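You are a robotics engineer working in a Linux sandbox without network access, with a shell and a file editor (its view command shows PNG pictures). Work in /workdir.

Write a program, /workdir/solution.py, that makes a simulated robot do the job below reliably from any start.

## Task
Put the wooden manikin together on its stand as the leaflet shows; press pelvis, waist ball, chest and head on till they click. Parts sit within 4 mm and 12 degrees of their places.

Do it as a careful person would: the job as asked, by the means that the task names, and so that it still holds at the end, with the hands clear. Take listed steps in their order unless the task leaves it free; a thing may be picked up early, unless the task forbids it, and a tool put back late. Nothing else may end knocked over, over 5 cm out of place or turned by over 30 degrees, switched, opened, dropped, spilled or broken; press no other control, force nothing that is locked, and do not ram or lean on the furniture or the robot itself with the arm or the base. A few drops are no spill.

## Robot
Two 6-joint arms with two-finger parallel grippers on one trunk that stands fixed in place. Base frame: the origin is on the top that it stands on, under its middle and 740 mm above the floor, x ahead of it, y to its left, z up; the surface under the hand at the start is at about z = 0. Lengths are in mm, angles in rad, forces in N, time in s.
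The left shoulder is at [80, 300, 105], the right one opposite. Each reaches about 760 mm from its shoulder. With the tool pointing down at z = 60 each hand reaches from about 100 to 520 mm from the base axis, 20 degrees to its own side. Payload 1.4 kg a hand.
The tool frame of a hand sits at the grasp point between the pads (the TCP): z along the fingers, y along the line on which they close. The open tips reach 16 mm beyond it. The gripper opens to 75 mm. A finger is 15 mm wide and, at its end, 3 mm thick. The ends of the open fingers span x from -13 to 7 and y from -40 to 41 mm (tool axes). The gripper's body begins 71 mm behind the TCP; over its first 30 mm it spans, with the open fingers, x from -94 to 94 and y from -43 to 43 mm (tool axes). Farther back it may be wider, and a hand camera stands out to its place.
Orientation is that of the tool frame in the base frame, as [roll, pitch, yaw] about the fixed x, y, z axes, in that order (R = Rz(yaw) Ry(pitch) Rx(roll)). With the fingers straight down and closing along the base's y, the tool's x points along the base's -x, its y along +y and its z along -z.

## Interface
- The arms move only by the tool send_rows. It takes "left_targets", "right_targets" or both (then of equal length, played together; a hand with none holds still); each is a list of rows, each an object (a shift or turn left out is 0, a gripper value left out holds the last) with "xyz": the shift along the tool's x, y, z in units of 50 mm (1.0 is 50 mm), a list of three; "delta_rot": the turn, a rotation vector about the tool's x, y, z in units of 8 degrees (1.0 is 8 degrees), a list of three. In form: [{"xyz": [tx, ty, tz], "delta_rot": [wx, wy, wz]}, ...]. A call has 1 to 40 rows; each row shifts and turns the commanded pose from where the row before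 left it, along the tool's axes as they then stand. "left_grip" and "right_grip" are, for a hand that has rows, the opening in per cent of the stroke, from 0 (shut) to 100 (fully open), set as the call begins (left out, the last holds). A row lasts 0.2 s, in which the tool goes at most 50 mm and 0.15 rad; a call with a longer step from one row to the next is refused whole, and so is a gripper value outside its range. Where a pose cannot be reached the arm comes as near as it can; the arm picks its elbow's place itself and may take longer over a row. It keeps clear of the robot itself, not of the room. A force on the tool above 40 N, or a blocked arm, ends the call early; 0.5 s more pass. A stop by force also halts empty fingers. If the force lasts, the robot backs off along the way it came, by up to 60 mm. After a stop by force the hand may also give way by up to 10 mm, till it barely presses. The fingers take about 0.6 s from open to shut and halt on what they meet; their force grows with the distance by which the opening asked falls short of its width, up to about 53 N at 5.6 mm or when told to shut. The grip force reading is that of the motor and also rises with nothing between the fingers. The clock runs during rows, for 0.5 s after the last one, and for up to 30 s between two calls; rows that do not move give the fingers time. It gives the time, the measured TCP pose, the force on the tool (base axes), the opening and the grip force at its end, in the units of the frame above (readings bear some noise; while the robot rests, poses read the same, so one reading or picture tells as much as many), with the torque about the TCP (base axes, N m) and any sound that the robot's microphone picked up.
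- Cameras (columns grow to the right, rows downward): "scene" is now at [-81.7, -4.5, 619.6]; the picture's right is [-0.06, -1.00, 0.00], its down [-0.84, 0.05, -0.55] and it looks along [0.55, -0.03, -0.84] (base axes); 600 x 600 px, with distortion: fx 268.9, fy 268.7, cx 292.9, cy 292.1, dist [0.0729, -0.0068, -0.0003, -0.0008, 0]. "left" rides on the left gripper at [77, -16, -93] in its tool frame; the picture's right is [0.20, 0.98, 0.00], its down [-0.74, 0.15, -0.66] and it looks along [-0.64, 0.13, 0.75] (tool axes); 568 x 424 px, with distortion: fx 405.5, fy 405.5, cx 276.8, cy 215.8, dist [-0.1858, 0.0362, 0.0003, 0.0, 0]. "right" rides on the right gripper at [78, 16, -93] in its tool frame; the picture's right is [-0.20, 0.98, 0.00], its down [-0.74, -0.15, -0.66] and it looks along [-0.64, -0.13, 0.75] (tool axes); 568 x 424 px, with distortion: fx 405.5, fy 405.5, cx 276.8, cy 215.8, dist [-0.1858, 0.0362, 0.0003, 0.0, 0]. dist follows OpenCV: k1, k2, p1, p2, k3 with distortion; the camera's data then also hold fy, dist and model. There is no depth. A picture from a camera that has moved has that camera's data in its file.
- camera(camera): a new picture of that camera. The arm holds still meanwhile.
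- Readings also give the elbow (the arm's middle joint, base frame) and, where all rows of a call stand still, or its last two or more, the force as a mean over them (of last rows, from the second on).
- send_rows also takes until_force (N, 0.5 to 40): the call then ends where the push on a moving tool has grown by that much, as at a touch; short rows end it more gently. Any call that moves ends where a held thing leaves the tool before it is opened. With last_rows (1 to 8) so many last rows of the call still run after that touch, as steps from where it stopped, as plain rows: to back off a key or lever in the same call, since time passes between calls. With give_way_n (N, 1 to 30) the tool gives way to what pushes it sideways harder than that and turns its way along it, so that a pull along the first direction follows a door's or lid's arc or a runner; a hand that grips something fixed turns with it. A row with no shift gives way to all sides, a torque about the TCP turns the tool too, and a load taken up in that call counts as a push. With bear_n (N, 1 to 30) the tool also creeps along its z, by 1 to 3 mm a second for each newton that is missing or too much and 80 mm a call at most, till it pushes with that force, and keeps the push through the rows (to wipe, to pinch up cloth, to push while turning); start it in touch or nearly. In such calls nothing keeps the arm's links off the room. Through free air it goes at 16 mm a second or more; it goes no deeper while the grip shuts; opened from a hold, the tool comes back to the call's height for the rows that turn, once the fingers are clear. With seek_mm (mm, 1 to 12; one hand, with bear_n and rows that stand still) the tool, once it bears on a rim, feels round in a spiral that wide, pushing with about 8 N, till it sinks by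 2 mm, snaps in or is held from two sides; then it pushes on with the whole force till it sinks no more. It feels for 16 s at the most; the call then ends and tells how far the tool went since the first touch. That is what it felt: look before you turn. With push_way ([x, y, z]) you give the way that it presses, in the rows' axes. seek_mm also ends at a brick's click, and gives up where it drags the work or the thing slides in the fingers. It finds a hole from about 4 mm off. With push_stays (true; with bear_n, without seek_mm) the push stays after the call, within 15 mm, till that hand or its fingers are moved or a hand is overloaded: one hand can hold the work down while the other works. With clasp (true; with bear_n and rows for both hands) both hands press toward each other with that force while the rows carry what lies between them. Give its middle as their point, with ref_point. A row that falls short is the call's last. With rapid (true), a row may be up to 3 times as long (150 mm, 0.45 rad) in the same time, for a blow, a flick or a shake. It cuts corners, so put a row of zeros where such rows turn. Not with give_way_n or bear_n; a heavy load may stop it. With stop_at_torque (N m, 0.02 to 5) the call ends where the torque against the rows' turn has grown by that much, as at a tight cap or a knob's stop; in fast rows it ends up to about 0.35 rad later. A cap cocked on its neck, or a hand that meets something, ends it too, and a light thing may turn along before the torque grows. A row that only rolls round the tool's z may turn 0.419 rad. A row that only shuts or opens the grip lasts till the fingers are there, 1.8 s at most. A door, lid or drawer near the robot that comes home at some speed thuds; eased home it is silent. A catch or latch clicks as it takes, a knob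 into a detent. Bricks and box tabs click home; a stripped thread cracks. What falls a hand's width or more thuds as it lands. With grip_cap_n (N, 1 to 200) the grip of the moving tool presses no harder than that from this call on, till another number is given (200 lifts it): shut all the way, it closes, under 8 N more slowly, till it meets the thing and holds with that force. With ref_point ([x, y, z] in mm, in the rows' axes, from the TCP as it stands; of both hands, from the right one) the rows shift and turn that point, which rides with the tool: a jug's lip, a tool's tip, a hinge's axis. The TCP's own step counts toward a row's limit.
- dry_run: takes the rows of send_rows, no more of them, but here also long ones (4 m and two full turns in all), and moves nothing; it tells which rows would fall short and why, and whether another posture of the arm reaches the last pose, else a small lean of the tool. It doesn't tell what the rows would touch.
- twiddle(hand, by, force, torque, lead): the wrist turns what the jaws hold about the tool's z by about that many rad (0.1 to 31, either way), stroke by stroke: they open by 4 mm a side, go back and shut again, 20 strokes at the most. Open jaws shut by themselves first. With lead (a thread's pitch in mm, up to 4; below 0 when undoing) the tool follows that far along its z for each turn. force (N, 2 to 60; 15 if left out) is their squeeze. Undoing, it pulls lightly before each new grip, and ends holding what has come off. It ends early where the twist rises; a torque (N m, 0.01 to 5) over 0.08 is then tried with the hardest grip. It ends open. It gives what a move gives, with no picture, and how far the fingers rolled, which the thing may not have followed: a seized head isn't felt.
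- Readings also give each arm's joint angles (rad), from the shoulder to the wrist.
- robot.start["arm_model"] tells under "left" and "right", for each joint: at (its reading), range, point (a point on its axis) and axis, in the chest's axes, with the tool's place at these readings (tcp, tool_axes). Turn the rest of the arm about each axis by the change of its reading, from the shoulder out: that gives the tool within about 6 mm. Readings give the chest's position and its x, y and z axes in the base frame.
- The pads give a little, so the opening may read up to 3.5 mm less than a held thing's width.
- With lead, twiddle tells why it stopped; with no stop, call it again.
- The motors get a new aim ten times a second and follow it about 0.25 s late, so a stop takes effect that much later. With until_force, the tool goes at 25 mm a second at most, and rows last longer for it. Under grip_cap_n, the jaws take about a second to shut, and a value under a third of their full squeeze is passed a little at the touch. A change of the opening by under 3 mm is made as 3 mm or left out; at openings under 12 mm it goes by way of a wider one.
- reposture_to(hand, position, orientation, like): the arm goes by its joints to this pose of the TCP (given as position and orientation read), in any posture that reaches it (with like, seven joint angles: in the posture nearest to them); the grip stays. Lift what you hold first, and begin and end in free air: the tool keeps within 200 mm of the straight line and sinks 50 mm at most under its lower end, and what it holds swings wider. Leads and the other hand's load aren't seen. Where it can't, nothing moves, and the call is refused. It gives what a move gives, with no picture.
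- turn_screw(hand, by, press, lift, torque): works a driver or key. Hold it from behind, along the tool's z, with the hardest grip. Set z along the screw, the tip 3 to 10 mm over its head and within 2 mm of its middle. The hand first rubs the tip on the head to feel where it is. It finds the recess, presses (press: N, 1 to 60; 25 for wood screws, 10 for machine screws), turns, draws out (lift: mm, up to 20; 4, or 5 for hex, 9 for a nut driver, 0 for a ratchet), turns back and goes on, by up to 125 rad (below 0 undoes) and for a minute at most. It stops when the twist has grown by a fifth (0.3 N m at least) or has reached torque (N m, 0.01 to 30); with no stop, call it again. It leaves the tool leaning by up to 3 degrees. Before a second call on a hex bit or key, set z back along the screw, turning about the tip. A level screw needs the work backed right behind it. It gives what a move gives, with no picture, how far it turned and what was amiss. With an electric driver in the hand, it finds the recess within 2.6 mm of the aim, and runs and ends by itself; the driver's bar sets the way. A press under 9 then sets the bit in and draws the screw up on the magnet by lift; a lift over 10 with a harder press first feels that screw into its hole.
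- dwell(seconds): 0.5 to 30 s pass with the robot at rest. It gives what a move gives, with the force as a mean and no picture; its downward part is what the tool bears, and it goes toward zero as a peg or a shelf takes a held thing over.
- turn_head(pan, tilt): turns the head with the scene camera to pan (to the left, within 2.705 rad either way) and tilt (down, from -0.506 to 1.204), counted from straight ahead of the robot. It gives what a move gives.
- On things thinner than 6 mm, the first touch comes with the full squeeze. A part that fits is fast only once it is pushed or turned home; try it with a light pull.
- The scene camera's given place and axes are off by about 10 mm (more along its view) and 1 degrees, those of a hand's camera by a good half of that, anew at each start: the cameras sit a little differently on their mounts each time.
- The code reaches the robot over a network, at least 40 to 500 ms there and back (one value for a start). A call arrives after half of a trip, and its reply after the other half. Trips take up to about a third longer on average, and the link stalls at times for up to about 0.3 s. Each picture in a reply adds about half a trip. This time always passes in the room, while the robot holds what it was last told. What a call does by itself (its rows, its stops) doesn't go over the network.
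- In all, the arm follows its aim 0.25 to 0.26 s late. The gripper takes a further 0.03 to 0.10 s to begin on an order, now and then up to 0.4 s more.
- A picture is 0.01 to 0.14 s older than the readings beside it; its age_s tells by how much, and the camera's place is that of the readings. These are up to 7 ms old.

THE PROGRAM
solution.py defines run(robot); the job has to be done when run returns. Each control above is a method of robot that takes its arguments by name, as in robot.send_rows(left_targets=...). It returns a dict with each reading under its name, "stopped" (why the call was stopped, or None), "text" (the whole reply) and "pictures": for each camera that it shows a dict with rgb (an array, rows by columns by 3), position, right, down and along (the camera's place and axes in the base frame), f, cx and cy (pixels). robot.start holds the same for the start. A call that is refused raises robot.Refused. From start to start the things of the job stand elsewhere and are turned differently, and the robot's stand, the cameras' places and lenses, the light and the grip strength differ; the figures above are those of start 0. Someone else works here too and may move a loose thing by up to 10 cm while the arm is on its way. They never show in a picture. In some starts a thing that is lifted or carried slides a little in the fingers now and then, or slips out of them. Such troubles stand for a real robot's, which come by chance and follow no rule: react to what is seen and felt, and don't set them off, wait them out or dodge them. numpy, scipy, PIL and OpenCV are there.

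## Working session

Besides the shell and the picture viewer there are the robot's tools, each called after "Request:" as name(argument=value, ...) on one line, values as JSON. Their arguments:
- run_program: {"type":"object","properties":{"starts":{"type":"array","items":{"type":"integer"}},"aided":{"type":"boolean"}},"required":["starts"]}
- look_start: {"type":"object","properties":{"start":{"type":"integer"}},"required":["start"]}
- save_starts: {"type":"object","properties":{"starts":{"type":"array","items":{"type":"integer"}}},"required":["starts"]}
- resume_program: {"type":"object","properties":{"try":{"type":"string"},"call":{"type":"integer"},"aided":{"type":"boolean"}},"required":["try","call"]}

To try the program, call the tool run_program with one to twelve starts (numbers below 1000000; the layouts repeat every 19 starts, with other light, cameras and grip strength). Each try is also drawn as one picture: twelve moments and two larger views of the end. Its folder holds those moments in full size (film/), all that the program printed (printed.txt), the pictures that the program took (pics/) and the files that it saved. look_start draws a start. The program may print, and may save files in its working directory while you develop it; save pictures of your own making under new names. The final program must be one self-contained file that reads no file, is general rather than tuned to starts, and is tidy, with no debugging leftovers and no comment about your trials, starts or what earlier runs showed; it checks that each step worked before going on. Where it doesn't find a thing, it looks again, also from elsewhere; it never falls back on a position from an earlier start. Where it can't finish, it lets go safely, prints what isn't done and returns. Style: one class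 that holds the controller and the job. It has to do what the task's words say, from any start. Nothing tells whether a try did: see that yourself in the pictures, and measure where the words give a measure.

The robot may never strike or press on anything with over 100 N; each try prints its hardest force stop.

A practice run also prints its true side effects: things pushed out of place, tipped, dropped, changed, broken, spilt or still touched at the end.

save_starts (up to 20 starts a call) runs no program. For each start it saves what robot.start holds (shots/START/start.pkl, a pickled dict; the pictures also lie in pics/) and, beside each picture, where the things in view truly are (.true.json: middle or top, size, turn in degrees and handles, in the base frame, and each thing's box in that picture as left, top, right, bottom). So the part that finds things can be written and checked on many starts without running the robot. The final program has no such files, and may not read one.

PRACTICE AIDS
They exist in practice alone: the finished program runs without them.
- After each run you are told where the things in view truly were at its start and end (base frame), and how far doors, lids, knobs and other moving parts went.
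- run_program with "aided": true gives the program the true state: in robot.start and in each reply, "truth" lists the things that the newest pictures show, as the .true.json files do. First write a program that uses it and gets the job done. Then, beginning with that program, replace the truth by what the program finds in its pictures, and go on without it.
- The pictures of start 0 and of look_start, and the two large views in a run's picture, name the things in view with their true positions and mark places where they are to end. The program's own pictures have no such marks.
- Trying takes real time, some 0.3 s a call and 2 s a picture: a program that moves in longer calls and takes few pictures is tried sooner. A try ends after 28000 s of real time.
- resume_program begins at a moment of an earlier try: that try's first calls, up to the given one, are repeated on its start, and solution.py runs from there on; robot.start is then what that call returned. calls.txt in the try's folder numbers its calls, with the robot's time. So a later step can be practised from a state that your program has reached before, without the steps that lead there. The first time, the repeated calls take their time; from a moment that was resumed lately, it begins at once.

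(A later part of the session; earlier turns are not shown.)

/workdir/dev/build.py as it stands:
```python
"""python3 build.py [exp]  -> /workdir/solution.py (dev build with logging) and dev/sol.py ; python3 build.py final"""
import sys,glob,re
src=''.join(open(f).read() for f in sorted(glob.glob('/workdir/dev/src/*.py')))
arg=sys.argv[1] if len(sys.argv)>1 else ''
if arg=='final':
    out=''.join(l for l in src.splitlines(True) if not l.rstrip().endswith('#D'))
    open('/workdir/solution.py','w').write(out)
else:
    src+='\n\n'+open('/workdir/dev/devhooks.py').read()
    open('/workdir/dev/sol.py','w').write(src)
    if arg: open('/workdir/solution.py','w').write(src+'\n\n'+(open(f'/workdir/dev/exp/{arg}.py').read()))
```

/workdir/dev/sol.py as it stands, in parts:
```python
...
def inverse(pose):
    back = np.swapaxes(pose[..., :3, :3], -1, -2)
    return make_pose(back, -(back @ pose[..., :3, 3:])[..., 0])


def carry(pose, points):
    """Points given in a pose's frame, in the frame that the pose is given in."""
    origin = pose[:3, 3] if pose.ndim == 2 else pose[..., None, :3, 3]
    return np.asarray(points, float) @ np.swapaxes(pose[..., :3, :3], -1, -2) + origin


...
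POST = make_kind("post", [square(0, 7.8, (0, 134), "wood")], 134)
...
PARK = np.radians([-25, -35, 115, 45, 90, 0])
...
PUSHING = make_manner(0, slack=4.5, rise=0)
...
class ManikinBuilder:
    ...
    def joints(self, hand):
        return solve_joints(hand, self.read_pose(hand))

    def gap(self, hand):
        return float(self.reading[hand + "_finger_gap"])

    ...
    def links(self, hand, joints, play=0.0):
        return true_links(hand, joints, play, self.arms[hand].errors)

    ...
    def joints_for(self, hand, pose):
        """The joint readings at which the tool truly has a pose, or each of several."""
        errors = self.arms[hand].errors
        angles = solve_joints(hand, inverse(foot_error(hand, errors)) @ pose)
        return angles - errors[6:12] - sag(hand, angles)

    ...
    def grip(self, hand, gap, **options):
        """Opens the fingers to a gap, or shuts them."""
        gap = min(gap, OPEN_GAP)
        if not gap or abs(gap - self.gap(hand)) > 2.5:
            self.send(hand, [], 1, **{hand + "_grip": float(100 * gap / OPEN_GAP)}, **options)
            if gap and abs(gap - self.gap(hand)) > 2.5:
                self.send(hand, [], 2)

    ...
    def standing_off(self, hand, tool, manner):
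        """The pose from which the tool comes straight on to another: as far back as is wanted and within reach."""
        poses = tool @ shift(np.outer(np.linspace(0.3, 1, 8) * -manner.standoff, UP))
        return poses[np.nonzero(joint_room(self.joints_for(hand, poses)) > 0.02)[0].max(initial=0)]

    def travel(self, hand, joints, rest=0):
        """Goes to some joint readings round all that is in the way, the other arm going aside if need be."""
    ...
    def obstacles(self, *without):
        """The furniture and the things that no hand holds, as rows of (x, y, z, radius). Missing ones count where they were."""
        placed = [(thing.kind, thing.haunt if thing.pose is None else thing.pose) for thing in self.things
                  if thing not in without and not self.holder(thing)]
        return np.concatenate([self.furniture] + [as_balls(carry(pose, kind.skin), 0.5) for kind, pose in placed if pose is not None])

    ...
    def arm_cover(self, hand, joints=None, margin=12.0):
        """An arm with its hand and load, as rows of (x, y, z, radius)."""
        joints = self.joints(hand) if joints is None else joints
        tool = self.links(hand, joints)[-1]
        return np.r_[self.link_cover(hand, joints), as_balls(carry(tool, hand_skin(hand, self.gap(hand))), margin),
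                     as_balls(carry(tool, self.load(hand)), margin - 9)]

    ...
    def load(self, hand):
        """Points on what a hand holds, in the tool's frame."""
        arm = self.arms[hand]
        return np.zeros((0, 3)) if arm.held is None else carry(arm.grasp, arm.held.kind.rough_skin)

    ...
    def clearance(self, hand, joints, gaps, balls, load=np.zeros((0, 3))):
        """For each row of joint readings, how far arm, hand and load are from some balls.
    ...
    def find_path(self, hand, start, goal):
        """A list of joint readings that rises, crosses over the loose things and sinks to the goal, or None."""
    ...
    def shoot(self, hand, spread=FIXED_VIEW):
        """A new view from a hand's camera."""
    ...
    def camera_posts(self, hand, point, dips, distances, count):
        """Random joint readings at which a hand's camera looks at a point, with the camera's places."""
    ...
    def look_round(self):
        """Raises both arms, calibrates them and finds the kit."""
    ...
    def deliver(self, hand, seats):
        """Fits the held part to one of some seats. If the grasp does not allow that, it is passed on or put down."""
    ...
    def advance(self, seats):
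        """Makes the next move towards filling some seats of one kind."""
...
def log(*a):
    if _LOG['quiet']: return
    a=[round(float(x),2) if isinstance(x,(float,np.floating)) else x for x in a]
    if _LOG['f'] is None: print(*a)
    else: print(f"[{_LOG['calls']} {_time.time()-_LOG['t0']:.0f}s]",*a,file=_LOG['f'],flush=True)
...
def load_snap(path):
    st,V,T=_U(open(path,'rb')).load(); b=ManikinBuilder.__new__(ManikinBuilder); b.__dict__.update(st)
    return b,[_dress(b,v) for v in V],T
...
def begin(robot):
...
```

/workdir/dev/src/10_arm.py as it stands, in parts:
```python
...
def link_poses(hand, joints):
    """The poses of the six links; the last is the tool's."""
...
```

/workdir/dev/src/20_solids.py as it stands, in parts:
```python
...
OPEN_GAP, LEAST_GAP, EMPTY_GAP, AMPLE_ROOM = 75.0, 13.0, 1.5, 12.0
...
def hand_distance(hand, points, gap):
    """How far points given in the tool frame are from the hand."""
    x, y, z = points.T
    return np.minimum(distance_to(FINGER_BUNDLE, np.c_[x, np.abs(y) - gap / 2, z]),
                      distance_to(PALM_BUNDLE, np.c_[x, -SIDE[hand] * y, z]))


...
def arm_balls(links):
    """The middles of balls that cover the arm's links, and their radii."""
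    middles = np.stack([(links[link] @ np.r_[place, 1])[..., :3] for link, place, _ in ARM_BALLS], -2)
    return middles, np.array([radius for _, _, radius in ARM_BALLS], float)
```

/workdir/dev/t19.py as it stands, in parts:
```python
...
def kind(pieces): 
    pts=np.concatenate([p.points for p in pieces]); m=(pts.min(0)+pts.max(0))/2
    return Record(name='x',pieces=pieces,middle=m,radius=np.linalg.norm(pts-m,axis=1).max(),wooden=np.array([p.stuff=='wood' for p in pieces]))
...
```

```bash
cd /workdir/dev; cat > t78.py <<'E'
from t30 import *
np.set_printoptions(precision=0,suppress=True,linewidth=220)
for f,h in (('v_0551_held','right'),('v_0557_re','right'),('v_0561_re','left'),('v_0566_close','left'),('v_0569_held','left')):
    b,V,T=load_snap(f'/workdir/runs/053_start40/{f}.pkl'); L=b.links(h,b.joints(h)); m,r=arm_balls(L); P=carry(b.figure.pose,b.figure.kind.skin)
    D=cdist(m,P); print(f,np.degrees(b.joints(h)),D.min(1)-r); k=(D.min(1)-r).argmin(); p=P[D[k].argmin()]; print('    ',p,[carry(inverse(l),p) for l in L[1:4]])
E
./r t78.py; ls /workdir/runs/053_start40/film | tr '\n' ' '; grep -E "^ *(549|550|560|568|571)\b" /workdir/runs/053_start40/calls.txt | cut -c1-100; grep -c "leant on" /workdir/runs/0[45]*/log.txt | grep -v ":0"
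```

```text
v_0551_held [ 65.   1. 131.  43. 133. -92.] [251. 253. 256. 259. 270. 220. 175. 133.  94.  60.  61.  59.  35.]
     [255. -13. 173.] [array([323., -55.,  74.]), array([-72., -55., 368.]), array([-98., -55.,  74.])]
v_0557_re [ 72.   2. 129.  49. 133. -84.] [249. 251. 252. 254. 263. 216. 174. 135. 102.  76.  80.  80.  58.]
     [252.  -3. 173.] [array([321., -85.,  85.]), array([-67., -85., 361.]), array([-97., -85.,  64.])]
v_0561_re [ 71.  22.  97.  21. 120.  34.] [216. 202. 188. 175. 169. 147. 112.  80.  56.  44.  43.  45.  60.]
     [262. -37. 249.] [array([282.,  89., 274.]), array([-44.,  89., 279.]), array([ 1., 89., 38.])]
v_0566_close [ 68.  29.  94.  15. 117.  31.] [209. 189. 171. 152. 139. 113.  79.  46.  26.  20.  23.  28.  51.]
     [262. -37. 249.] [array([252.,  68., 308.]), array([-63.,  68., 248.]), array([-4., 68.,  2.])]
v_0569_held [ 67.  28.  91.  20. 117.  31.] [209. 190. 172. 153. 141. 118.  83.  49.  25.  17.  20.  25.  51.]
     [262. -34. 268.] [array([245.,  65., 320.]), array([-62.,  65., 244.]), array([-2., 65., -2.])]
00_0s.png 01_39s.png 02_78s.png 03_150s.png 04_223s.png 05_329s.png 06_469s.png 07_655s.png 08_913s.png 09_1101s.png 10_1291s.png 11_1509s.png 549 1329.5 s send_rows
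550 1337.6 s send_rows
560 1371.8 s send_rows
568 1382.2 s send_rows
571 1389.5 s send_rows
/workdir/runs/053_start40/log.txt:3
```

View /workdir/runs/053_start40/film.png

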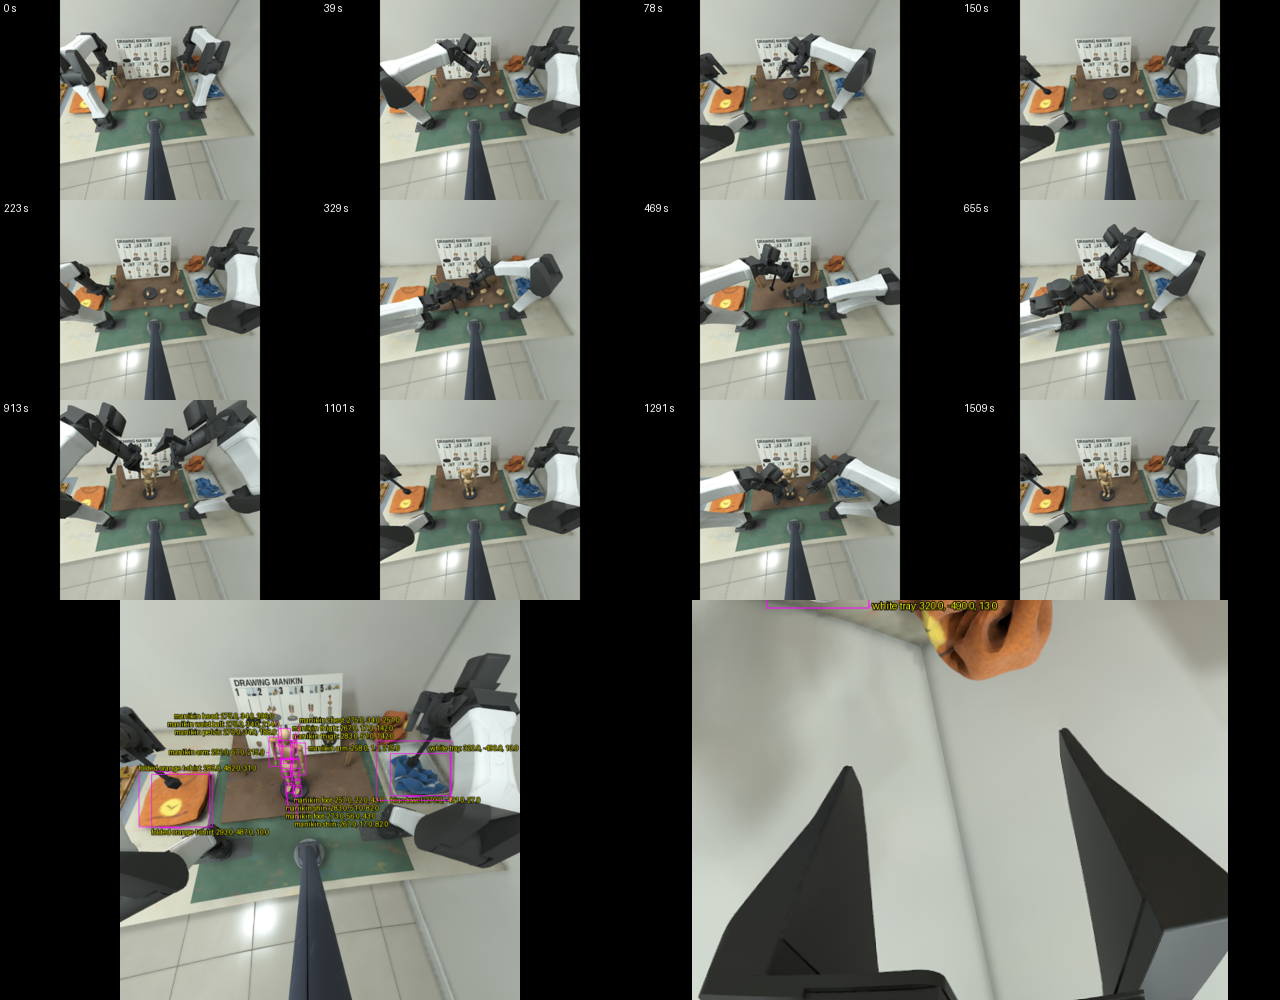

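```bash
cd /workdir/dev; grep -h "leant on" /workdir/runs/053_start40/log.txt | cut -c1-200; ls /workdir/runs/053_start40/ck_05[34]*; cat > t79.py <<'E'
from t30 import *
np.set_printoptions(precision=0,suppress=True,linewidth=220)
b,_=load('/workdir/runs/053_start40/ck_0548.pkl'); P=carry(b.figure.pose,b.figure.kind.skin)
def follow(h,path,step=28,rest=0):
    print(h,np.degrees([b.joints(h)]+path)); last=b.joints(h)
    if h=='right':
      for q in path:
        for x in np.linspace(last,q,9)[1:]:
            L=b.links(h,x); m,r=arm_balls(L); D=cdist(m,P); k=(D.min(1)-r).argmin(); p=P[D[k].argmin()]
            loc=carry(inverse(L[-1]),P); print(np.degrees(x),k,round((D.min(1)-r)[k]),p,carry(inverse(L[3]),p),'hand',round(hand_distance(h,loc,30).min()))
        last=q
      raise SystemExit
    T=link_poses(h,path[-1])[-1]; b.reading[h+'_position']=T[:3,3]; b.reading[h+'_orientation']=Rotation.from_matrix(T[:3,:3]).as_euler('xyz')
b.follow=follow
b.deliver('right',[b.seats[-1]])
E
./r t79.py
```

```text
[461 1274s]   mv r 34  at [ 161.6 -294.9   61. ] lag [ 2.1  1.7 10.5] F [-2.7, 1.2, 7.3] gap 0.0 34.5  ['the right forearm leant on something, up to 14 N']
[462 1277s]   mv r 8  at [ 135.8 -303.3   21.3] lag [-0.2 -1.   2. ] F [-0.6, 0.9, 1.3] gap 0.0 35.0  ['the right forearm leant on something, up to 14 N']
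[550 1626s]   mv r 30  at [ 294.7 -136.7   77.2] lag [-1.   1.1  1.1] F [-0.8, 1.1, 1.0] gap 29.7 26.9  ['the right forearm leant on something, up to 6 N']
/workdir/runs/053_start40/ck_0537.pkl
/workdir/runs/053_start40/ck_0548.pkl
left [[ 63. -23. 118.  50.  78. -95.]
 [ 38. -33. 117.  48.  82. -48.]
 [-25. -35. 115.  45.  90.   0.]
 [-25. -35. 115.  45.  90.   0.]]
right [[ 68. -17. 141.  26. 113.  34.]
 [ 68. -21. 119.  50. 112.  34.]
 [ 67. -14. 119.  56. 117. -27.]
 [ 65.  -5. 118.  62. 133. -93.]
 [ 65.   1. 131.  43. 133. -93.]]
[ 68. -18. 138.  29. 113.  34.] 12 69 [264. -39. 230.] [-103.  -90.  105.] hand 25
[ 68. -18. 135.  32. 113.  34.] 12 68 [262. -37. 249.] [-105.  -88.   99.] hand 20
[ 68. -18. 133.  35. 113.  34.] 12 67 [262. -37. 249.] [-99. -88. 110.] hand 22
[ 68. -19. 130.  38. 113.  34.] 12 67 [262. -34. 268.] [-103.  -87.  107.] hand 21
[ 68. -19. 127.  41. 113.  34.] 12 68 [262. -34. 268.] [-97. -86. 119.] hand 20
[ 68. -20. 125.  44. 112.  34.] 12 71 [264. -37. 275.] [-94. -89. 124.] hand 23
[ 68. -20. 122.  47. 112.  34.] 12 75 [264. -37. 275.] [-90. -89. 136.] hand 23
[ 68. -21. 119.  50. 112.  34.] 12 81 [264. -37. 275.] [-86. -89. 149.] hand 25
[ 68. -20. 119.  51. 113.  26.] 12 77 [264. -37. 275.] [-88. -88. 144.] hand 24
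[ 68. -19. 119.  52. 114.  19.] 12 74 [264. -37. 275.] [-89. -87. 139.] hand 22
[ 67. -18. 119.  53. 114.  11.] 12 71 [264. -37. 275.] [-90. -86. 134.] hand 20
[ 67. -18. 119.  53. 115.   4.] 12 68 [264. -37. 275.] [-91. -85. 129.] hand 17
[ 67. -17. 119.  54. 115.  -4.] 12 65 [264. -37. 275.] [-92. -84. 123.] hand 13
[ 67. -16. 119.  55. 116. -12.] 12 63 [264. -37. 275.] [-93. -83. 118.] hand 8
[ 67. -15. 119.  55. 116. -19.] 12 60 [264. -37. 275.] [-93. -82. 113.] hand 10
[ 67. -14. 119.  56. 117. -27.] 12 57 [262. -34. 268.] [-93. -77. 115.] hand 13
[ 66. -13. 118.  57. 119. -35.] 12 54 [262. -34. 268.] [-93. -76. 108.] hand 15
[ 66. -12. 118.  58. 121. -43.] 12 50 [262. -34. 268.] [-92. -75. 100.] hand 16
[ 66. -11. 118.  58. 123. -52.] 12 47 [262. -34. 268.] [-92. -74.  93.] hand 18
[ 66. -10. 118.  59. 125. -60.] 12 44 [255. -13. 264.] [-106.  -58.   92.] hand 19
[ 66.  -9. 118.  60. 127. -68.] 12 41 [255. -13. 264.] [-105.  -57.   84.] hand 19
[ 65.  -8. 118.  61. 129. -77.] 12 39 [254. -10. 262.] [-105.  -54.   79.] hand 19
[ 65.  -7. 118.  61. 131. -85.] 12 36 [254. -10. 259.] [-103.  -53.   75.] hand 20
[ 65.  -5. 118.  62. 133. -93.] 12 34 [254. -10. 258.] [-101.  -51.   68.] hand 22
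[ 65.  -5. 120.  60. 133. -93.] 12 34 [254.  -8. 246.] [-102.  -50.   70.] hand 20
[ 65.  -4. 121.  57. 133. -93.] 12 35 [254.  -8. 246.] [-101.  -50.   60.] hand 19
[ 65.  -3. 123.  55. 133. -93.] 12 36 [263. -36. 232.] [-78. -71.  63.] hand 18
[ 65.  -2. 125.  52. 133. -93.] 12 36 [264. -40. 202.] [-74. -73.  83.] hand 16
[ 65.  -2. 126.  50. 133. -93.] 12 34 [254.  -8. 184.] [-99. -51.  91.] hand 17
[ 65.  -1. 128.  47. 133. -93.] 12 33 [254.  -9. 178.] [-99. -51.  87.] hand 18
[ 65.  -0. 130.  45. 133. -93.] 12 33 [254.  -9. 178.] [-100.  -51.   77.] hand 20
[ 65.   1. 131.  43. 133. -93.] 12 34 [255. -13. 173.] [-99. -54.  72.] hand 22
```

```bash
cd /workdir/dev; cat > t80.py <<'E'
from t30 import *
np.set_printoptions(precision=0,suppress=True,linewidth=220)
b,_=load('/workdir/runs/053_start40/ck_0459.pkl'); h='right'
got=[]; b.push=got.append
while not got: b.advance([s for s in b.seats if s.pose is None][:1])
pl=got[0]; T=b.standing_off(h,pl.tools[0],PUSHING); q=b.joints_for(h,T); print(T[:3,3],np.degrees(q))
P=np.concatenate([carry(t.pose,t.kind.skin) for t in b.things if t.kind is POST])
L=b.links(h,q); m,r=arm_balls(L); print(m[-5:],L[4][:3,3])
for name,B in (('post',np.c_[P,0*P[:,0]]),('furn',b.furniture)):
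    D=cdist(m,B[:,:3])-B[:,3]; print(name,D.min(1)-r); k=(D.min(1)-r)[5:].argmin()+5; p=B[D[k].argmin(),:3]; print(p,[carry(inverse(l),p) for l in L[2:]], hand_distance(h,carry(inverse(L[-1]),B[:,:3]),0).min())
print(np.degrees(b.find_path(h,b.joints(h),q)))
E
./r t80.py; grep -n "def hand_screens" -A8 src/*.py | cut -d- -f3- ; grep -n "def covered_by" -A14 src/*.py | cut -d- -f3-
```

```text
[ 160. -296.   51.] [ 20.   7. 130.  78.  88. -60.]
[[ 272. -227.  268.]
 [ 307. -214.  228.]
 [ 284. -223.  197.]
 [ 265. -230.  170.]
 [ 296. -219.  144.]] [ 265. -230.  170.]
post [219. 222. 233. 252. 280. 248. 198. 149. 100.  48.  39.  44.  10.]
[ 351. -219.  143.] [array([-29., -18., 334.]), array([-83., -18.,  43.]), array([-83., -16., -32.]), array([ -73.,  -80., -198.])] 49.387085
furn [ 80. 118. 160. 204. 204. 221. 231. 231. 209. 183. 154. 125. 114.]
[ 214. -180.   12.] [array([145.,  64., 348.]), array([-71.,  64., 218.]), array([-71.,  55., 148.]), array([-128.,  -32.,  -19.])] 39.40313
src/40_edges.py:38:def hand_screens(hand, tool, gap, palm=PALM[:1]):
    """A hand as rows of (solid, pose, margin, owner), for what it hides."""
    fingers = [(piece, tool @ np.diag([1, side, 1, 1]) @ shift((0, gap / 2, 0)), 1.2, None)
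               for side in (1, -1) for piece in FINGER]
    return fingers + [(piece, tool @ np.diag([1, -SIDE[hand], 1, 1]), 3.0, None) for piece in palm]


def visible_edges(view, thing, screens, spacing=EDGE_SPACING):
    """The points of a thing's outline that the view shows, in the thing's frame."""
src/40_edges.py:144:def covered_by(camera, placed, grow):
    """The pixels that some (solid, pose) cover, and those within some pixels of them."""
    covered = np.zeros((HEIGHT, WIDTH), np.uint8)
    for piece, pose in placed:
        pixels, depth = project(camera, carry(pose, piece.points))
        if depth.min() > 5:
            cv2.fillConvexPoly(covered, cv2.convexHull(pixels.round().astype(np.int32)), 1)
    return cv2.dilate(covered, np.ones((2 * grow + 1,) * 2))


def mean_in_views(views, maps, masks, grid):
    """For each point, the mean of some maps over the views that show it; zero if fewer than two do."""
    points = grid.reshape(-1, 3)
    sums, alive = np.zeros((len(points), 2), np.float32), np.arange(len(points))
    for view, values, mask in zip(views, maps, masks):AttributeError: 'NoneType' object has no attribute 'degrees'

The above exception was the direct cause of the following exception:

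Traceback (most recent call last):
  File "/workdir/dev/t80.py", line 11, in <module>
    print(np.degrees(b.find_path(h,b.joints(h),q)))
          ~~~~~~~~~~^^^^^^^^^^^^^^^^^^^^^^^^^^^^^^
TypeError: loop of ufunc does not support argument 0 of type NoneType which has no callable degrees method
```

```bash
cd /workdir/dev; cat > exp/w1.py <<'E'
def run(robot):
    b=begin(robot)
    try:
        if b.figure is None: b.look_round()
        out=[]; b.grip('right',30)
        for q in np.radians([[50,-15,85,60,90,0],[50,-15,85,60,135,-90],[50,-15,85,20,90,90],[10,-10,90,75,90,0],[-40,-20,95,70,60,60]]):
            b.travel('right',q,rest=3); L=b.links('right',b.joints('right')); p=(L[4][:3,3]*2+L[5][:3,3])/3; eyes=[]
            for k in range(3):
                joints,E=b.camera_posts('left',p,(-0.7,1.2),(280,420),40000)
                ok=np.nonzero(b.clearance('left',joints[:600],OPEN_GAP,np.r_[b.obstacles(),b.arm_cover('right',margin=40)])>=AMPLE_ROOM)[0] if len(joints) else []
                if not len(ok): break
                i=ok[0] if not eyes else ok[cdist(E[ok],eyes).min(1).argmax()]; eyes.append(E[i])
                with suppress(Setback):
                    b.travel('left',joints[i],rest=3); v=b.shoot('left'); v.links=b.links('right',b.joints('right')); v.ogap=b.gap('right'); out.append(v)
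            b.travel('left',PARK)
        b.keep_survey(out,'wrist')
    except Exception: log(_tb.format_exc()); print(_tb.format_exc()[-400:])
E
python3 build.py w1
```

```text
(no output)
```

Request:
run_program(starts=[72], aided=true)

```text
start 72: the program ran to its end; ended at 342 s after 98 calls; force stops 0; side effects: none; picture: runs/054_start72/film.png
truly, at the start (base frame, mm): manikin foot middle [310.0, 150.0, 25.0], turned -91.0 degrees; manikin shin middle [255.0, -27.0, 44.0], turned -34.0 degrees; manikin thigh middle [178.0, -102.0, 37.0], turned -148.0 degrees; manikin foot middle [421.0, 202.0, 10.0], turned 133.0 degrees; manikin shin middle [130.0, -129.0, 35.0], turned 131.0 degrees; manikin thigh middle [295.0, 43.0, 46.0], turned -55.0 degrees; manikin arm middle [425.0, 111.0, 88.0], turned 90.0 degrees; manikin arm middle [425.0, -381.0, 88.0], turned -90.0 degrees; manikin pelvis middle [220.0, -245.0, 30.0], turned -108.0 degrees; manikin waist ball middle [374.0, 38.0, 26.0], turned 69.0 degrees; manikin chest middle [445.0, 5.0, 27.0], turned 84.0 degrees; manikin head middle [485.0, -398.0, 22.0], turned -76.0 degrees; folded orange t-shirt middle [335.0, 332.0, 31.0], turned -89.0 degrees; folded orange t-shirt middle [343.0, 337.0, 10.0], turned -91.0 degrees; manikin stand middle [335.0, -140.0, 94.0], turned -90.0 degrees; manikin kit board middle [460.0, -140.0, 72.0], turned -90.0 degrees
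truly, at the end (base frame, mm): manikin foot middle [310.0, 150.0, 25.0], turned -91.0 degrees; manikin shin middle [255.0, -27.0, 44.0], turned -34.0 degrees; manikin thigh middle [178.0, -102.0, 37.0], turned -148.0 degrees; manikin foot middle [421.0, 202.0, 10.0], turned 133.0 degrees; manikin shin middle [130.0, -129.0, 35.0], turned 131.0 degrees; manikin thigh middle [295.0, 43.0, 46.0], turned -55.0 degrees; manikin arm middle [425.0, 111.0, 88.0], turned 90.0 degrees; manikin arm middle [425.0, -381.0, 88.0], turned -90.0 degrees; manikin pelvis middle [220.0, -245.0, 30.0], turned -108.0 degrees; manikin waist ball middle [374.0, 38.0, 26.0], turned 69.0 degrees; manikin chest middle [445.0, 5.0, 27.0], turned 84.0 degrees; manikin head middle [485.0, -398.0, 22.0], turned -76.0 degrees; folded orange t-shirt middle [335.0, 332.0, 31.0], turned -89.0 degrees; folded orange t-shirt middle [343.0, 337.0, 10.0], turned -91.0 degrees; brass corner middle [322.0, 563.0, 14.0], turned -90.0 degrees; brass corner middle [242.0, 563.0, 14.0], turned -90.0 degrees
```

```bash
cd /workdir/dev && wc -l src/*.py && cat src/20_solids.py && cat off.py | head -120
```

```text
    96 src/00_head.py
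   140 src/10_arm.py
   155 src/20_solids.py
   238 src/25_kinds.py
   112 src/30_pictures.py
   184 src/40_edges.py
   315 src/50_core.py
   380 src/60_seeing.py
   304 src/70_planning.py
   293 src/80_handling.py
   127 src/90_job.py
  2344 total


# ---------------------------------------------------------------- solids

def solid(points, stuff=None):
    """The convex hull of some points. Its outline is looked for in pictures only if it has a stuff."""
    points = np.asarray(points, float)
    hull = ConvexHull(points)
    points = points[hull.vertices]
    middle = (points.min(0) + points.max(0)) / 2
    return Record(points=points, planes=np.unique(hull.equations.round(5), axis=0), stuff=stuff,
                  middle=middle, radius=np.linalg.norm(points - middle, axis=1).max())


def block(xs, ys, zs, stuff=None):
    return solid(list(product(xs, ys, zs)), stuff)


def bevelled(xs, ys, zs, stuff, bevel=0.7):
    ends = np.array([xs, ys, zs])
    return solid([corner for face in np.eye(3) for corner in product(*ends + np.outer(1 - face, (bevel, -bevel)))], stuff)


def loft(rows, stuff=None, at=(0, 0, 0), power=2.0, corners=32):
    """A solid round about z, from rows of (z, radius) or (z, half depth, half width); a higher power is squarer."""
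    angles = np.arange(corners) * 2 * np.pi / corners
    ring = np.c_[np.cos(angles), np.sin(angles)]
    ring *= (1 + (np.pi / corners) ** 2 / 3) / np.linalg.norm(ring, power, axis=1, keepdims=True)
    return solid(np.concatenate([np.c_[ring * row[1:], np.full(corners, row[0])] for row in rows]) + at, stuff)


def ball(middle, radius, low, high, stuff, at=(0, 0, 0)):
    """A ball on the z axis, cut flat at two heights."""
    angles = np.linspace(*np.arcsin(np.clip((np.array([low, high]) - middle) / radius, -0.99, 0.99)), 9)
    return loft(np.c_[middle + radius * np.sin(angles), radius * np.cos(angles)], stuff, at, corners=24)


def skin(pieces, spacing):
    """Points about that far apart all over some solids."""
    found = []
    for piece in pieces:
        corners = piece.points[ConvexHull(piece.points).simplices]
        steps = int(np.linalg.norm(corners - np.roll(corners, 1, 1), axis=2).max() / spacing * 2) + 1
        shares = np.array([(i, j, steps - i - j) for i in range(steps + 1) for j in range(steps + 1 - i)]) / steps
        found.append((shares @ corners).reshape(-1, 3))
    found = np.concatenate(found)
    return found[np.unique(np.round(found / spacing), axis=0, return_index=True)[1]]


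def as_balls(points, radius):
    return np.c_[points, np.full(len(points), radius)]


def bundle(pieces, margins):
    """Solids, each grown by a margin, in the form that distance_to takes."""
    planes = [piece.planes - [0, 0, 0, margin] for piece, margin in zip(pieces, margins)]
    return np.concatenate(planes).astype(np.float32), np.cumsum([0] + [len(p) for p in planes[:-1]])


def distance_to(bundled, points):
    planes, starts = bundled
    return np.maximum.reduceat(planes[:, :3] @ points.astype(np.float32).T + planes[:, 3:], starts).min(0)


# ---------------------------------------------------------------- the hand

def finger_piece(rows):
    """A piece of the finger on the tool's +y side, from rows of (z, lowest x, highest x, thickness)."""
    return solid([(x, y, z) for z, low, high, thick in rows for x in (low, high) for y in (0, thick)])


FINGER = [finger_piece([(16, -6, 6, 3), (-12, -32, 7, 7)]),
          finger_piece([(-12, -32, 7, 7), (-32, -50, 8, 15), (-65, -50, 9, 27)]),
          finger_piece([(-32, -50, -49, 15), (-52, -95, -49, 22), (-65, -95, -49, 27)])]
PALM = [block((-96, 9), (-43, 43), (-63, -88)),
        loft([(-88, 31), (-190, 31)], at=(-44, 0, 0), corners=8),
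        block((-96, -60), (-25, 25), (-88, -114)),
        solid([(x, y + dy, z + dz) for x, y, z in ((-14, 8, -122), (85, 16, -110))
               for dy in (-6, 6) for dz in (-7, 7)]),
        block((70, 103), (2, 32), (-92, -124))]
FINGER_BUNDLE = bundle(FINGER, (0, 1, 3))
PALM_BUNDLE = bundle(PALM, [5] * len(PALM))
FINGER_CORNERS = np.concatenate([piece.points for piece in FINGER])
PALM_CORNERS = np.concatenate([piece.points for piece in PALM])
HAND_MIDDLE, HAND_HALF = np.array([[3.0], [0.0], [-90.0]]), np.array([[105.0], [68.0], [107.0]])
OPEN_GAP, LEAST_GAP, EMPTY_GAP, AMPLE_ROOM = 75.0, 13.0, 1.5, 12.0
FINGER_SKIN, PALM_SKIN = np.r_[skin(FINGER[:1], 4), skin(FINGER[1:], 10)], skin(PALM, 16)
ARM_BALLS = ([(1, (0, 0, z), 55) for z in (60, 110, 160, 210, 264)] + [(2, (-60, 0, z), 48) for z in (40, 90, 140, 190, 245)]
             + [(3, (0, 0, 40), 46), (3, (0, 0, 74), 46), (3, (-42, 0, 74), 44)])
# The robot keeps two points beside each arm's foot out of some balls round each finger.
GUARDED_POINTS = np.array([(10, -70, -64), (10, 70, -64)])
FINGER_GUARDS = np.array([(-1, -3, 18, 54), (2, 16, -27, 52), (-49, 1, -47, 70), (-85, 10, -58, 70)])


def hand_distance(hand, points, gap):
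    """How far points given in the tool frame are from the hand."""
    x, y, z = points.T
    return np.minimum(distance_to(FINGER_BUNDLE, np.c_[x, np.abs(y) - gap / 2, z]),
                      distance_to(PALM_BUNDLE, np.c_[x, -SIDE[hand] * y, z]))


def hand_room(hand, tool, gap, balls):
    """How far the hand is from some rows of (x, y, z, radius), as long as that is not ample."""
    local = tool[:3, :3].T @ (balls[:, :3] - tool[:3, 3]).T
    near = (np.abs(local - HAND_MIDDLE) - HAND_HALF).max(0) < balls[:, 3] + AMPLE_ROOM
    return (hand_distance(hand, local[:, near].T, gap) - balls[near, 3]).min(initial=AMPLE_ROOM)


def hand_corners(hand, tools, gaps):
    """The corners of the fingers and those of the rest of the hand, for each tool pose."""
    finger = FINGER_CORNERS + np.multiply.outer(gaps, [(0, 0.5, 0)])
    return (carry(tools, np.concatenate([finger, finger * (1, -1, 1)], -2)),
            carry(tools, PALM_CORNERS * (1, -SIDE[hand], 1)))


def hand_skin(hand, gap):
    """Points all over a hand, in its tool frame."""
    finger = FINGER_SKIN + (0, gap / 2, 0)
    return np.r_[finger, finger * (1, -1, 1), PALM_SKIN * (1, -SIDE[hand], 1)]


def opening(width, manner):
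    """How wide the fingers open round a part. Round a peg they stay over the face that it stands on."""
    return np.minimum(width + np.where(width < THIN, 7, manner.spare), OPEN_GAP)


def hands_room(giver, taking, given_width, taken_width):
    """How near two hands get as one takes a part from the other. The taker's pose is in the giver's tool frame."""
    taker = OTHER[giver]
    coming = carry(taking @ shift(np.outer([0, -14, -30], UP)), hand_skin(taker, opening(taken_width, MEETING)))
    room = hand_distance(giver, coming.reshape(-1, 3), given_width).min()
    if room < 0:
        return room
    return min(room, hand_distance(giver, carry(taking, hand_skin(taker, taken_width)), given_width + 9).min() + 1)


def own_room(hand, links, gaps):
    """For each of some postures, how far the hand is from a safe zone round its own arm's foot and upper arm."""
    steps = np.outer([0, 30, 60, 90], UP)
    points = carry(inverse(links[-1]), np.concatenate([carry(links[0], -steps), carry(links[1], steps)], 1))
    distances = hand_distance(hand, points.reshape(-1, 3), np.repeat(gaps, 8)).reshape(-1, 8)
    return np.minimum((distances - np.repeat([57, 40], 4)).min(1), (inverse(links[0]) @ links[4])[:, 0, 3] - 50)


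def guard_room(hand, joints, gaps):
    """For each row of joint readings, how far the fingers are from where the robot stops them short of the arm's plate."""
    points = carry(inverse(link_poses(hand, joints)[-1]), arm_foot(hand) + GUARDED_POINTS)
    points[..., 1] = np.abs(points[..., 1]) - gaps[:, None] / 2
    return (np.linalg.norm(points[:, :, None] - FINGER_GUARDS[:, :3], axis=-1) - FINGER_GUARDS[:, 3]).min((1, 2))


def arm_balls(links):
    """The middles of balls that cover the arm's links, and their radii."""
    middles = np.stack([(links[link] @ np.r_[place, 1])[..., :3] for link, place, _ in ARM_BALLS], -2)
    return middles, np.array([radius for _, _, radius in ARM_BALLS], float)
"""offline helpers"""
import sys,pickle,json,glob,time
sys.path.insert(0,'/workdir/dev')
import sol
from sol import *
class Still:
    def __init__(s,n): s.start=pickle.load(open(f'/workdir/shots/{n%19}/start.pkl','rb'))
def raw_survey(n):
    return pickle.load(open(glob.glob(f'/workdir/runs/*_start{n}/survey.pkl')[0],'rb'))['views']
def truth(n):
    out={}
    for f in sorted(glob.glob(f'/workdir/shots/{n%19}/pics/*.true.json')):
        for t in json.load(open(f))['things']:
            if 'manikin' in t['name']: out[(t['name'],tuple(t['centre']))]=t
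    return list(out.values())
def sheet(ims,cols,name='a',sc=1):
    ims=[cv2.resize(i,None,fx=sc,fy=sc,interpolation=cv2.INTER_AREA if sc<1 else cv2.INTER_CUBIC) if sc!=1 else i for i in ims]
    H=max(i.shape[0] for i in ims);W=max(i.shape[1] for i in ims)
    M=np.zeros(((len(ims)+cols-1)//cols*H,cols*W,3),np.uint8)
    for k,i in enumerate(ims): M[k//cols*H:k//cols*H+i.shape[0],k%cols*W:k%cols*W+i.shape[1]]=i if i.ndim==3 else i[...,None]
    cv2.imwrite(f'/workdir/tmp/{name}.png',M[...,::-1])
def load_views(n):
    b=ManikinBuilder(Still(n)); V=[]
    for r in raw_survey(n):
        p=dict(rgb=r.rgb,f=r.focal[0],fy=r.focal[1],cx=r.centre[0],cy=r.centre[1],dist=r.dist,position=r.given[:3,3],right=r.given[:3,0],down=r.given[:3,1],along=r.given[:3,2])
        b.reading=dict(b.reading); b.reading[r.hand+'_position']=r.read_tool[:3,3]; b.reading[r.hand+'_orientation']=Rotation.from_matrix(r.read_tool[:3,:3]).as_euler('xyz'); b.arms[r.hand].play=r.play
        b.reading[r.hand+'_finger_gap']=r.gap
        V.append(b.make_view(r.hand,p)); V[-1].other_hand=[]
    return b,V
def old_views(run):
    """the 90 picture runs"""
    L=[p for p in pickle.load(open(f'/workdir/runs/{run}/log.pkl','rb')) if p['cam']!='scene']
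    b=ManikinBuilder(Still(int(run.split('start')[1]))); V=[]
    for i,p in enumerate(L):
        h=p['cam']; b.reading=p['r']
        k=[0,1,3,4,5,6]
        b.arms[h].play=p['dirn'][h] if 'dirn' in p else np.tanh((np.array(p['r'][h+'_joint angles'])-L[i-1]['r'][h+'_joint angles'])[k]/0.01)
        V.append(b.make_view(h,p)); V[-1].tag=p['tag']; V[-1].other_hand=[]
    return b,V
def save_state(b,V,name,**k):
    W=[Record(**{a:x for a,x in vars(v).items() if a not in('tones','usable','open')}) for v in V]
    T=[(t.kind.name,t.pose) for t in b.things]
    pickle.dump(dict(arms=b.arms,V=W,T=T,board=getattr(b,'board',None),**k),open(f'/workdir/tmp/{name}.pkl','wb'))
def load_state(name,n=0):
    d=pickle.load(open(f'/workdir/tmp/{name}.pkl','rb')); b=ManikinBuilder(Still(n)); b.arms=d['arms']; b.board=d['board']
    b.things=[make_thing(KIND[k],p) for k,p in d['T']]
    if b.things: b.stand=b.things[0]
    for v in d['V']: b.develop(v)
    return b,d['V'],d
def show_fit(b,V,T,size=200,cols=8,pick=slice(0,2)):
    ims=[]
    for t in T:
        c=middle_of(t); ims+=[overlay(b,v,b.things,c,t.kind.radius*1.1,size) for v in nearest_views(V,c,9)[pick]]
    sheet(ims,cols)
def compare(b,n):
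    T=truth(n); A=[t['centre'] for t in T if t['name']=='manikin arm']; sx,sy=np.mean(A,0)[:2]-[90,5]
    T=[t for t in T if t['name'][8:] in KIND and t['name'][8:] not in('arm','stand')]
    F=[t for t in b.things if t.kind.name not in('arm','stand','post')]
    G=make_pose(position=np.r_[b.things[0].pose[:2,3]-[sx,sy],0]); pairs=[]
    for t in T:
        c=[f for f in F if f.kind.name==t['name'][8:] and np.linalg.norm(middle_of(f)-carry(G,t['centre']))<20]
        if c: pairs.append((t,c[0]))
        else: print('   MISSED',t['name'],t['centre'],t['tilt'])
    for f in F:
        if not any(f is p[1] for p in pairs): print('   EXTRA',f.kind.name,middle_of(f),f.support)
    S=np.array([t['centre'] for t,_ in pairs]);D=np.array([middle_of(f) for _,f in pairs]); a=S[:,:2]-S[:,:2].mean(0);d=D[:,:2]-D[:,:2].mean(0)
    yaw=np.arctan2((a[:,0]*d[:,1]-a[:,1]*d[:,0]).sum(),(a*d).sum()); E=np.c_[d-a@about(2,yaw)[:2,:2].T,D[:,2]-S[:,2]]
    tilt=np.array([np.degrees(np.arccos(f.pose[2,2]))-t['tilt'] for t,f in pairs])
    print(n,len(pairs),'of',len(T),'max err',np.abs(E).max(0),'tilt',tilt.round(0),'support',np.array([f.support for _,f in pairs]))

def plot(series,size=(260,300),title=''):
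    """series: list of (x,y,colour)"""
    im=np.full(size+(3,),255,np.uint8); X=np.concatenate([np.ravel(s[0]) for s in series]); Y=np.concatenate([np.ravel(s[1]) for s in series])
    lo=np.array([X.min(),Y.min()]); hi=np.array([X.max(),Y.max()]); sp=hi-lo+1e-9
    f=lambda x,y:(int(15+(x-lo[0])/sp[0]*(size[1]-30)),int(size[0]-20-(y-lo[1])/sp[1]*(size[0]-40)))
    cv2.line(im,f(lo[0],0),f(hi[0],0),(190,)*3); cv2.line(im,f(0,lo[1]),f(0,hi[1]),(190,)*3)
    for x,y,c in series:
        for a,b in zip(np.ravel(x),np.ravel(y)): cv2.circle(im,f(a,b),2,{'r':(255,0,0),'g':(0,160,0),'b':(0,0,255),'k':(0,0,0)}[c],-1)
    cv2.putText(im,f'{title} y {lo[1]:.1f}..{hi[1]:.1f}',(2,12),0,.42,(0,0,0)); cv2.putText(im,f'x {lo[0]:.1f}..{hi[0]:.1f}',(2,size[0]-4),0,.42,(0,0,0)); im[:,-1]=0; im[-1]=0
    return im
SURVEYS={0:'021_start0',**{n:f'027_start{n}' for n in (1,2,4,5,9,13,14,17)},**{n%19:f'028_start{n}' for n in (22,25,26,27,29,30,31,34,35,37)}}
def dump(b,V,path):
    with open(path,'wb') as f: sol._P(f).dump((sol._state(b),[sol._bare(v) for v in V],[]))
def load(path):
    b,V,T=load_snap(path); upgrade(b,ManikinBuilder(Still(0)).arms)
    for k,v in vars(ManikinBuilder(Still(0))).items(): b.__dict__.setdefault(k,v)
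    return b,V
def quiet(q=True): sol._LOG['quiet']=q
```

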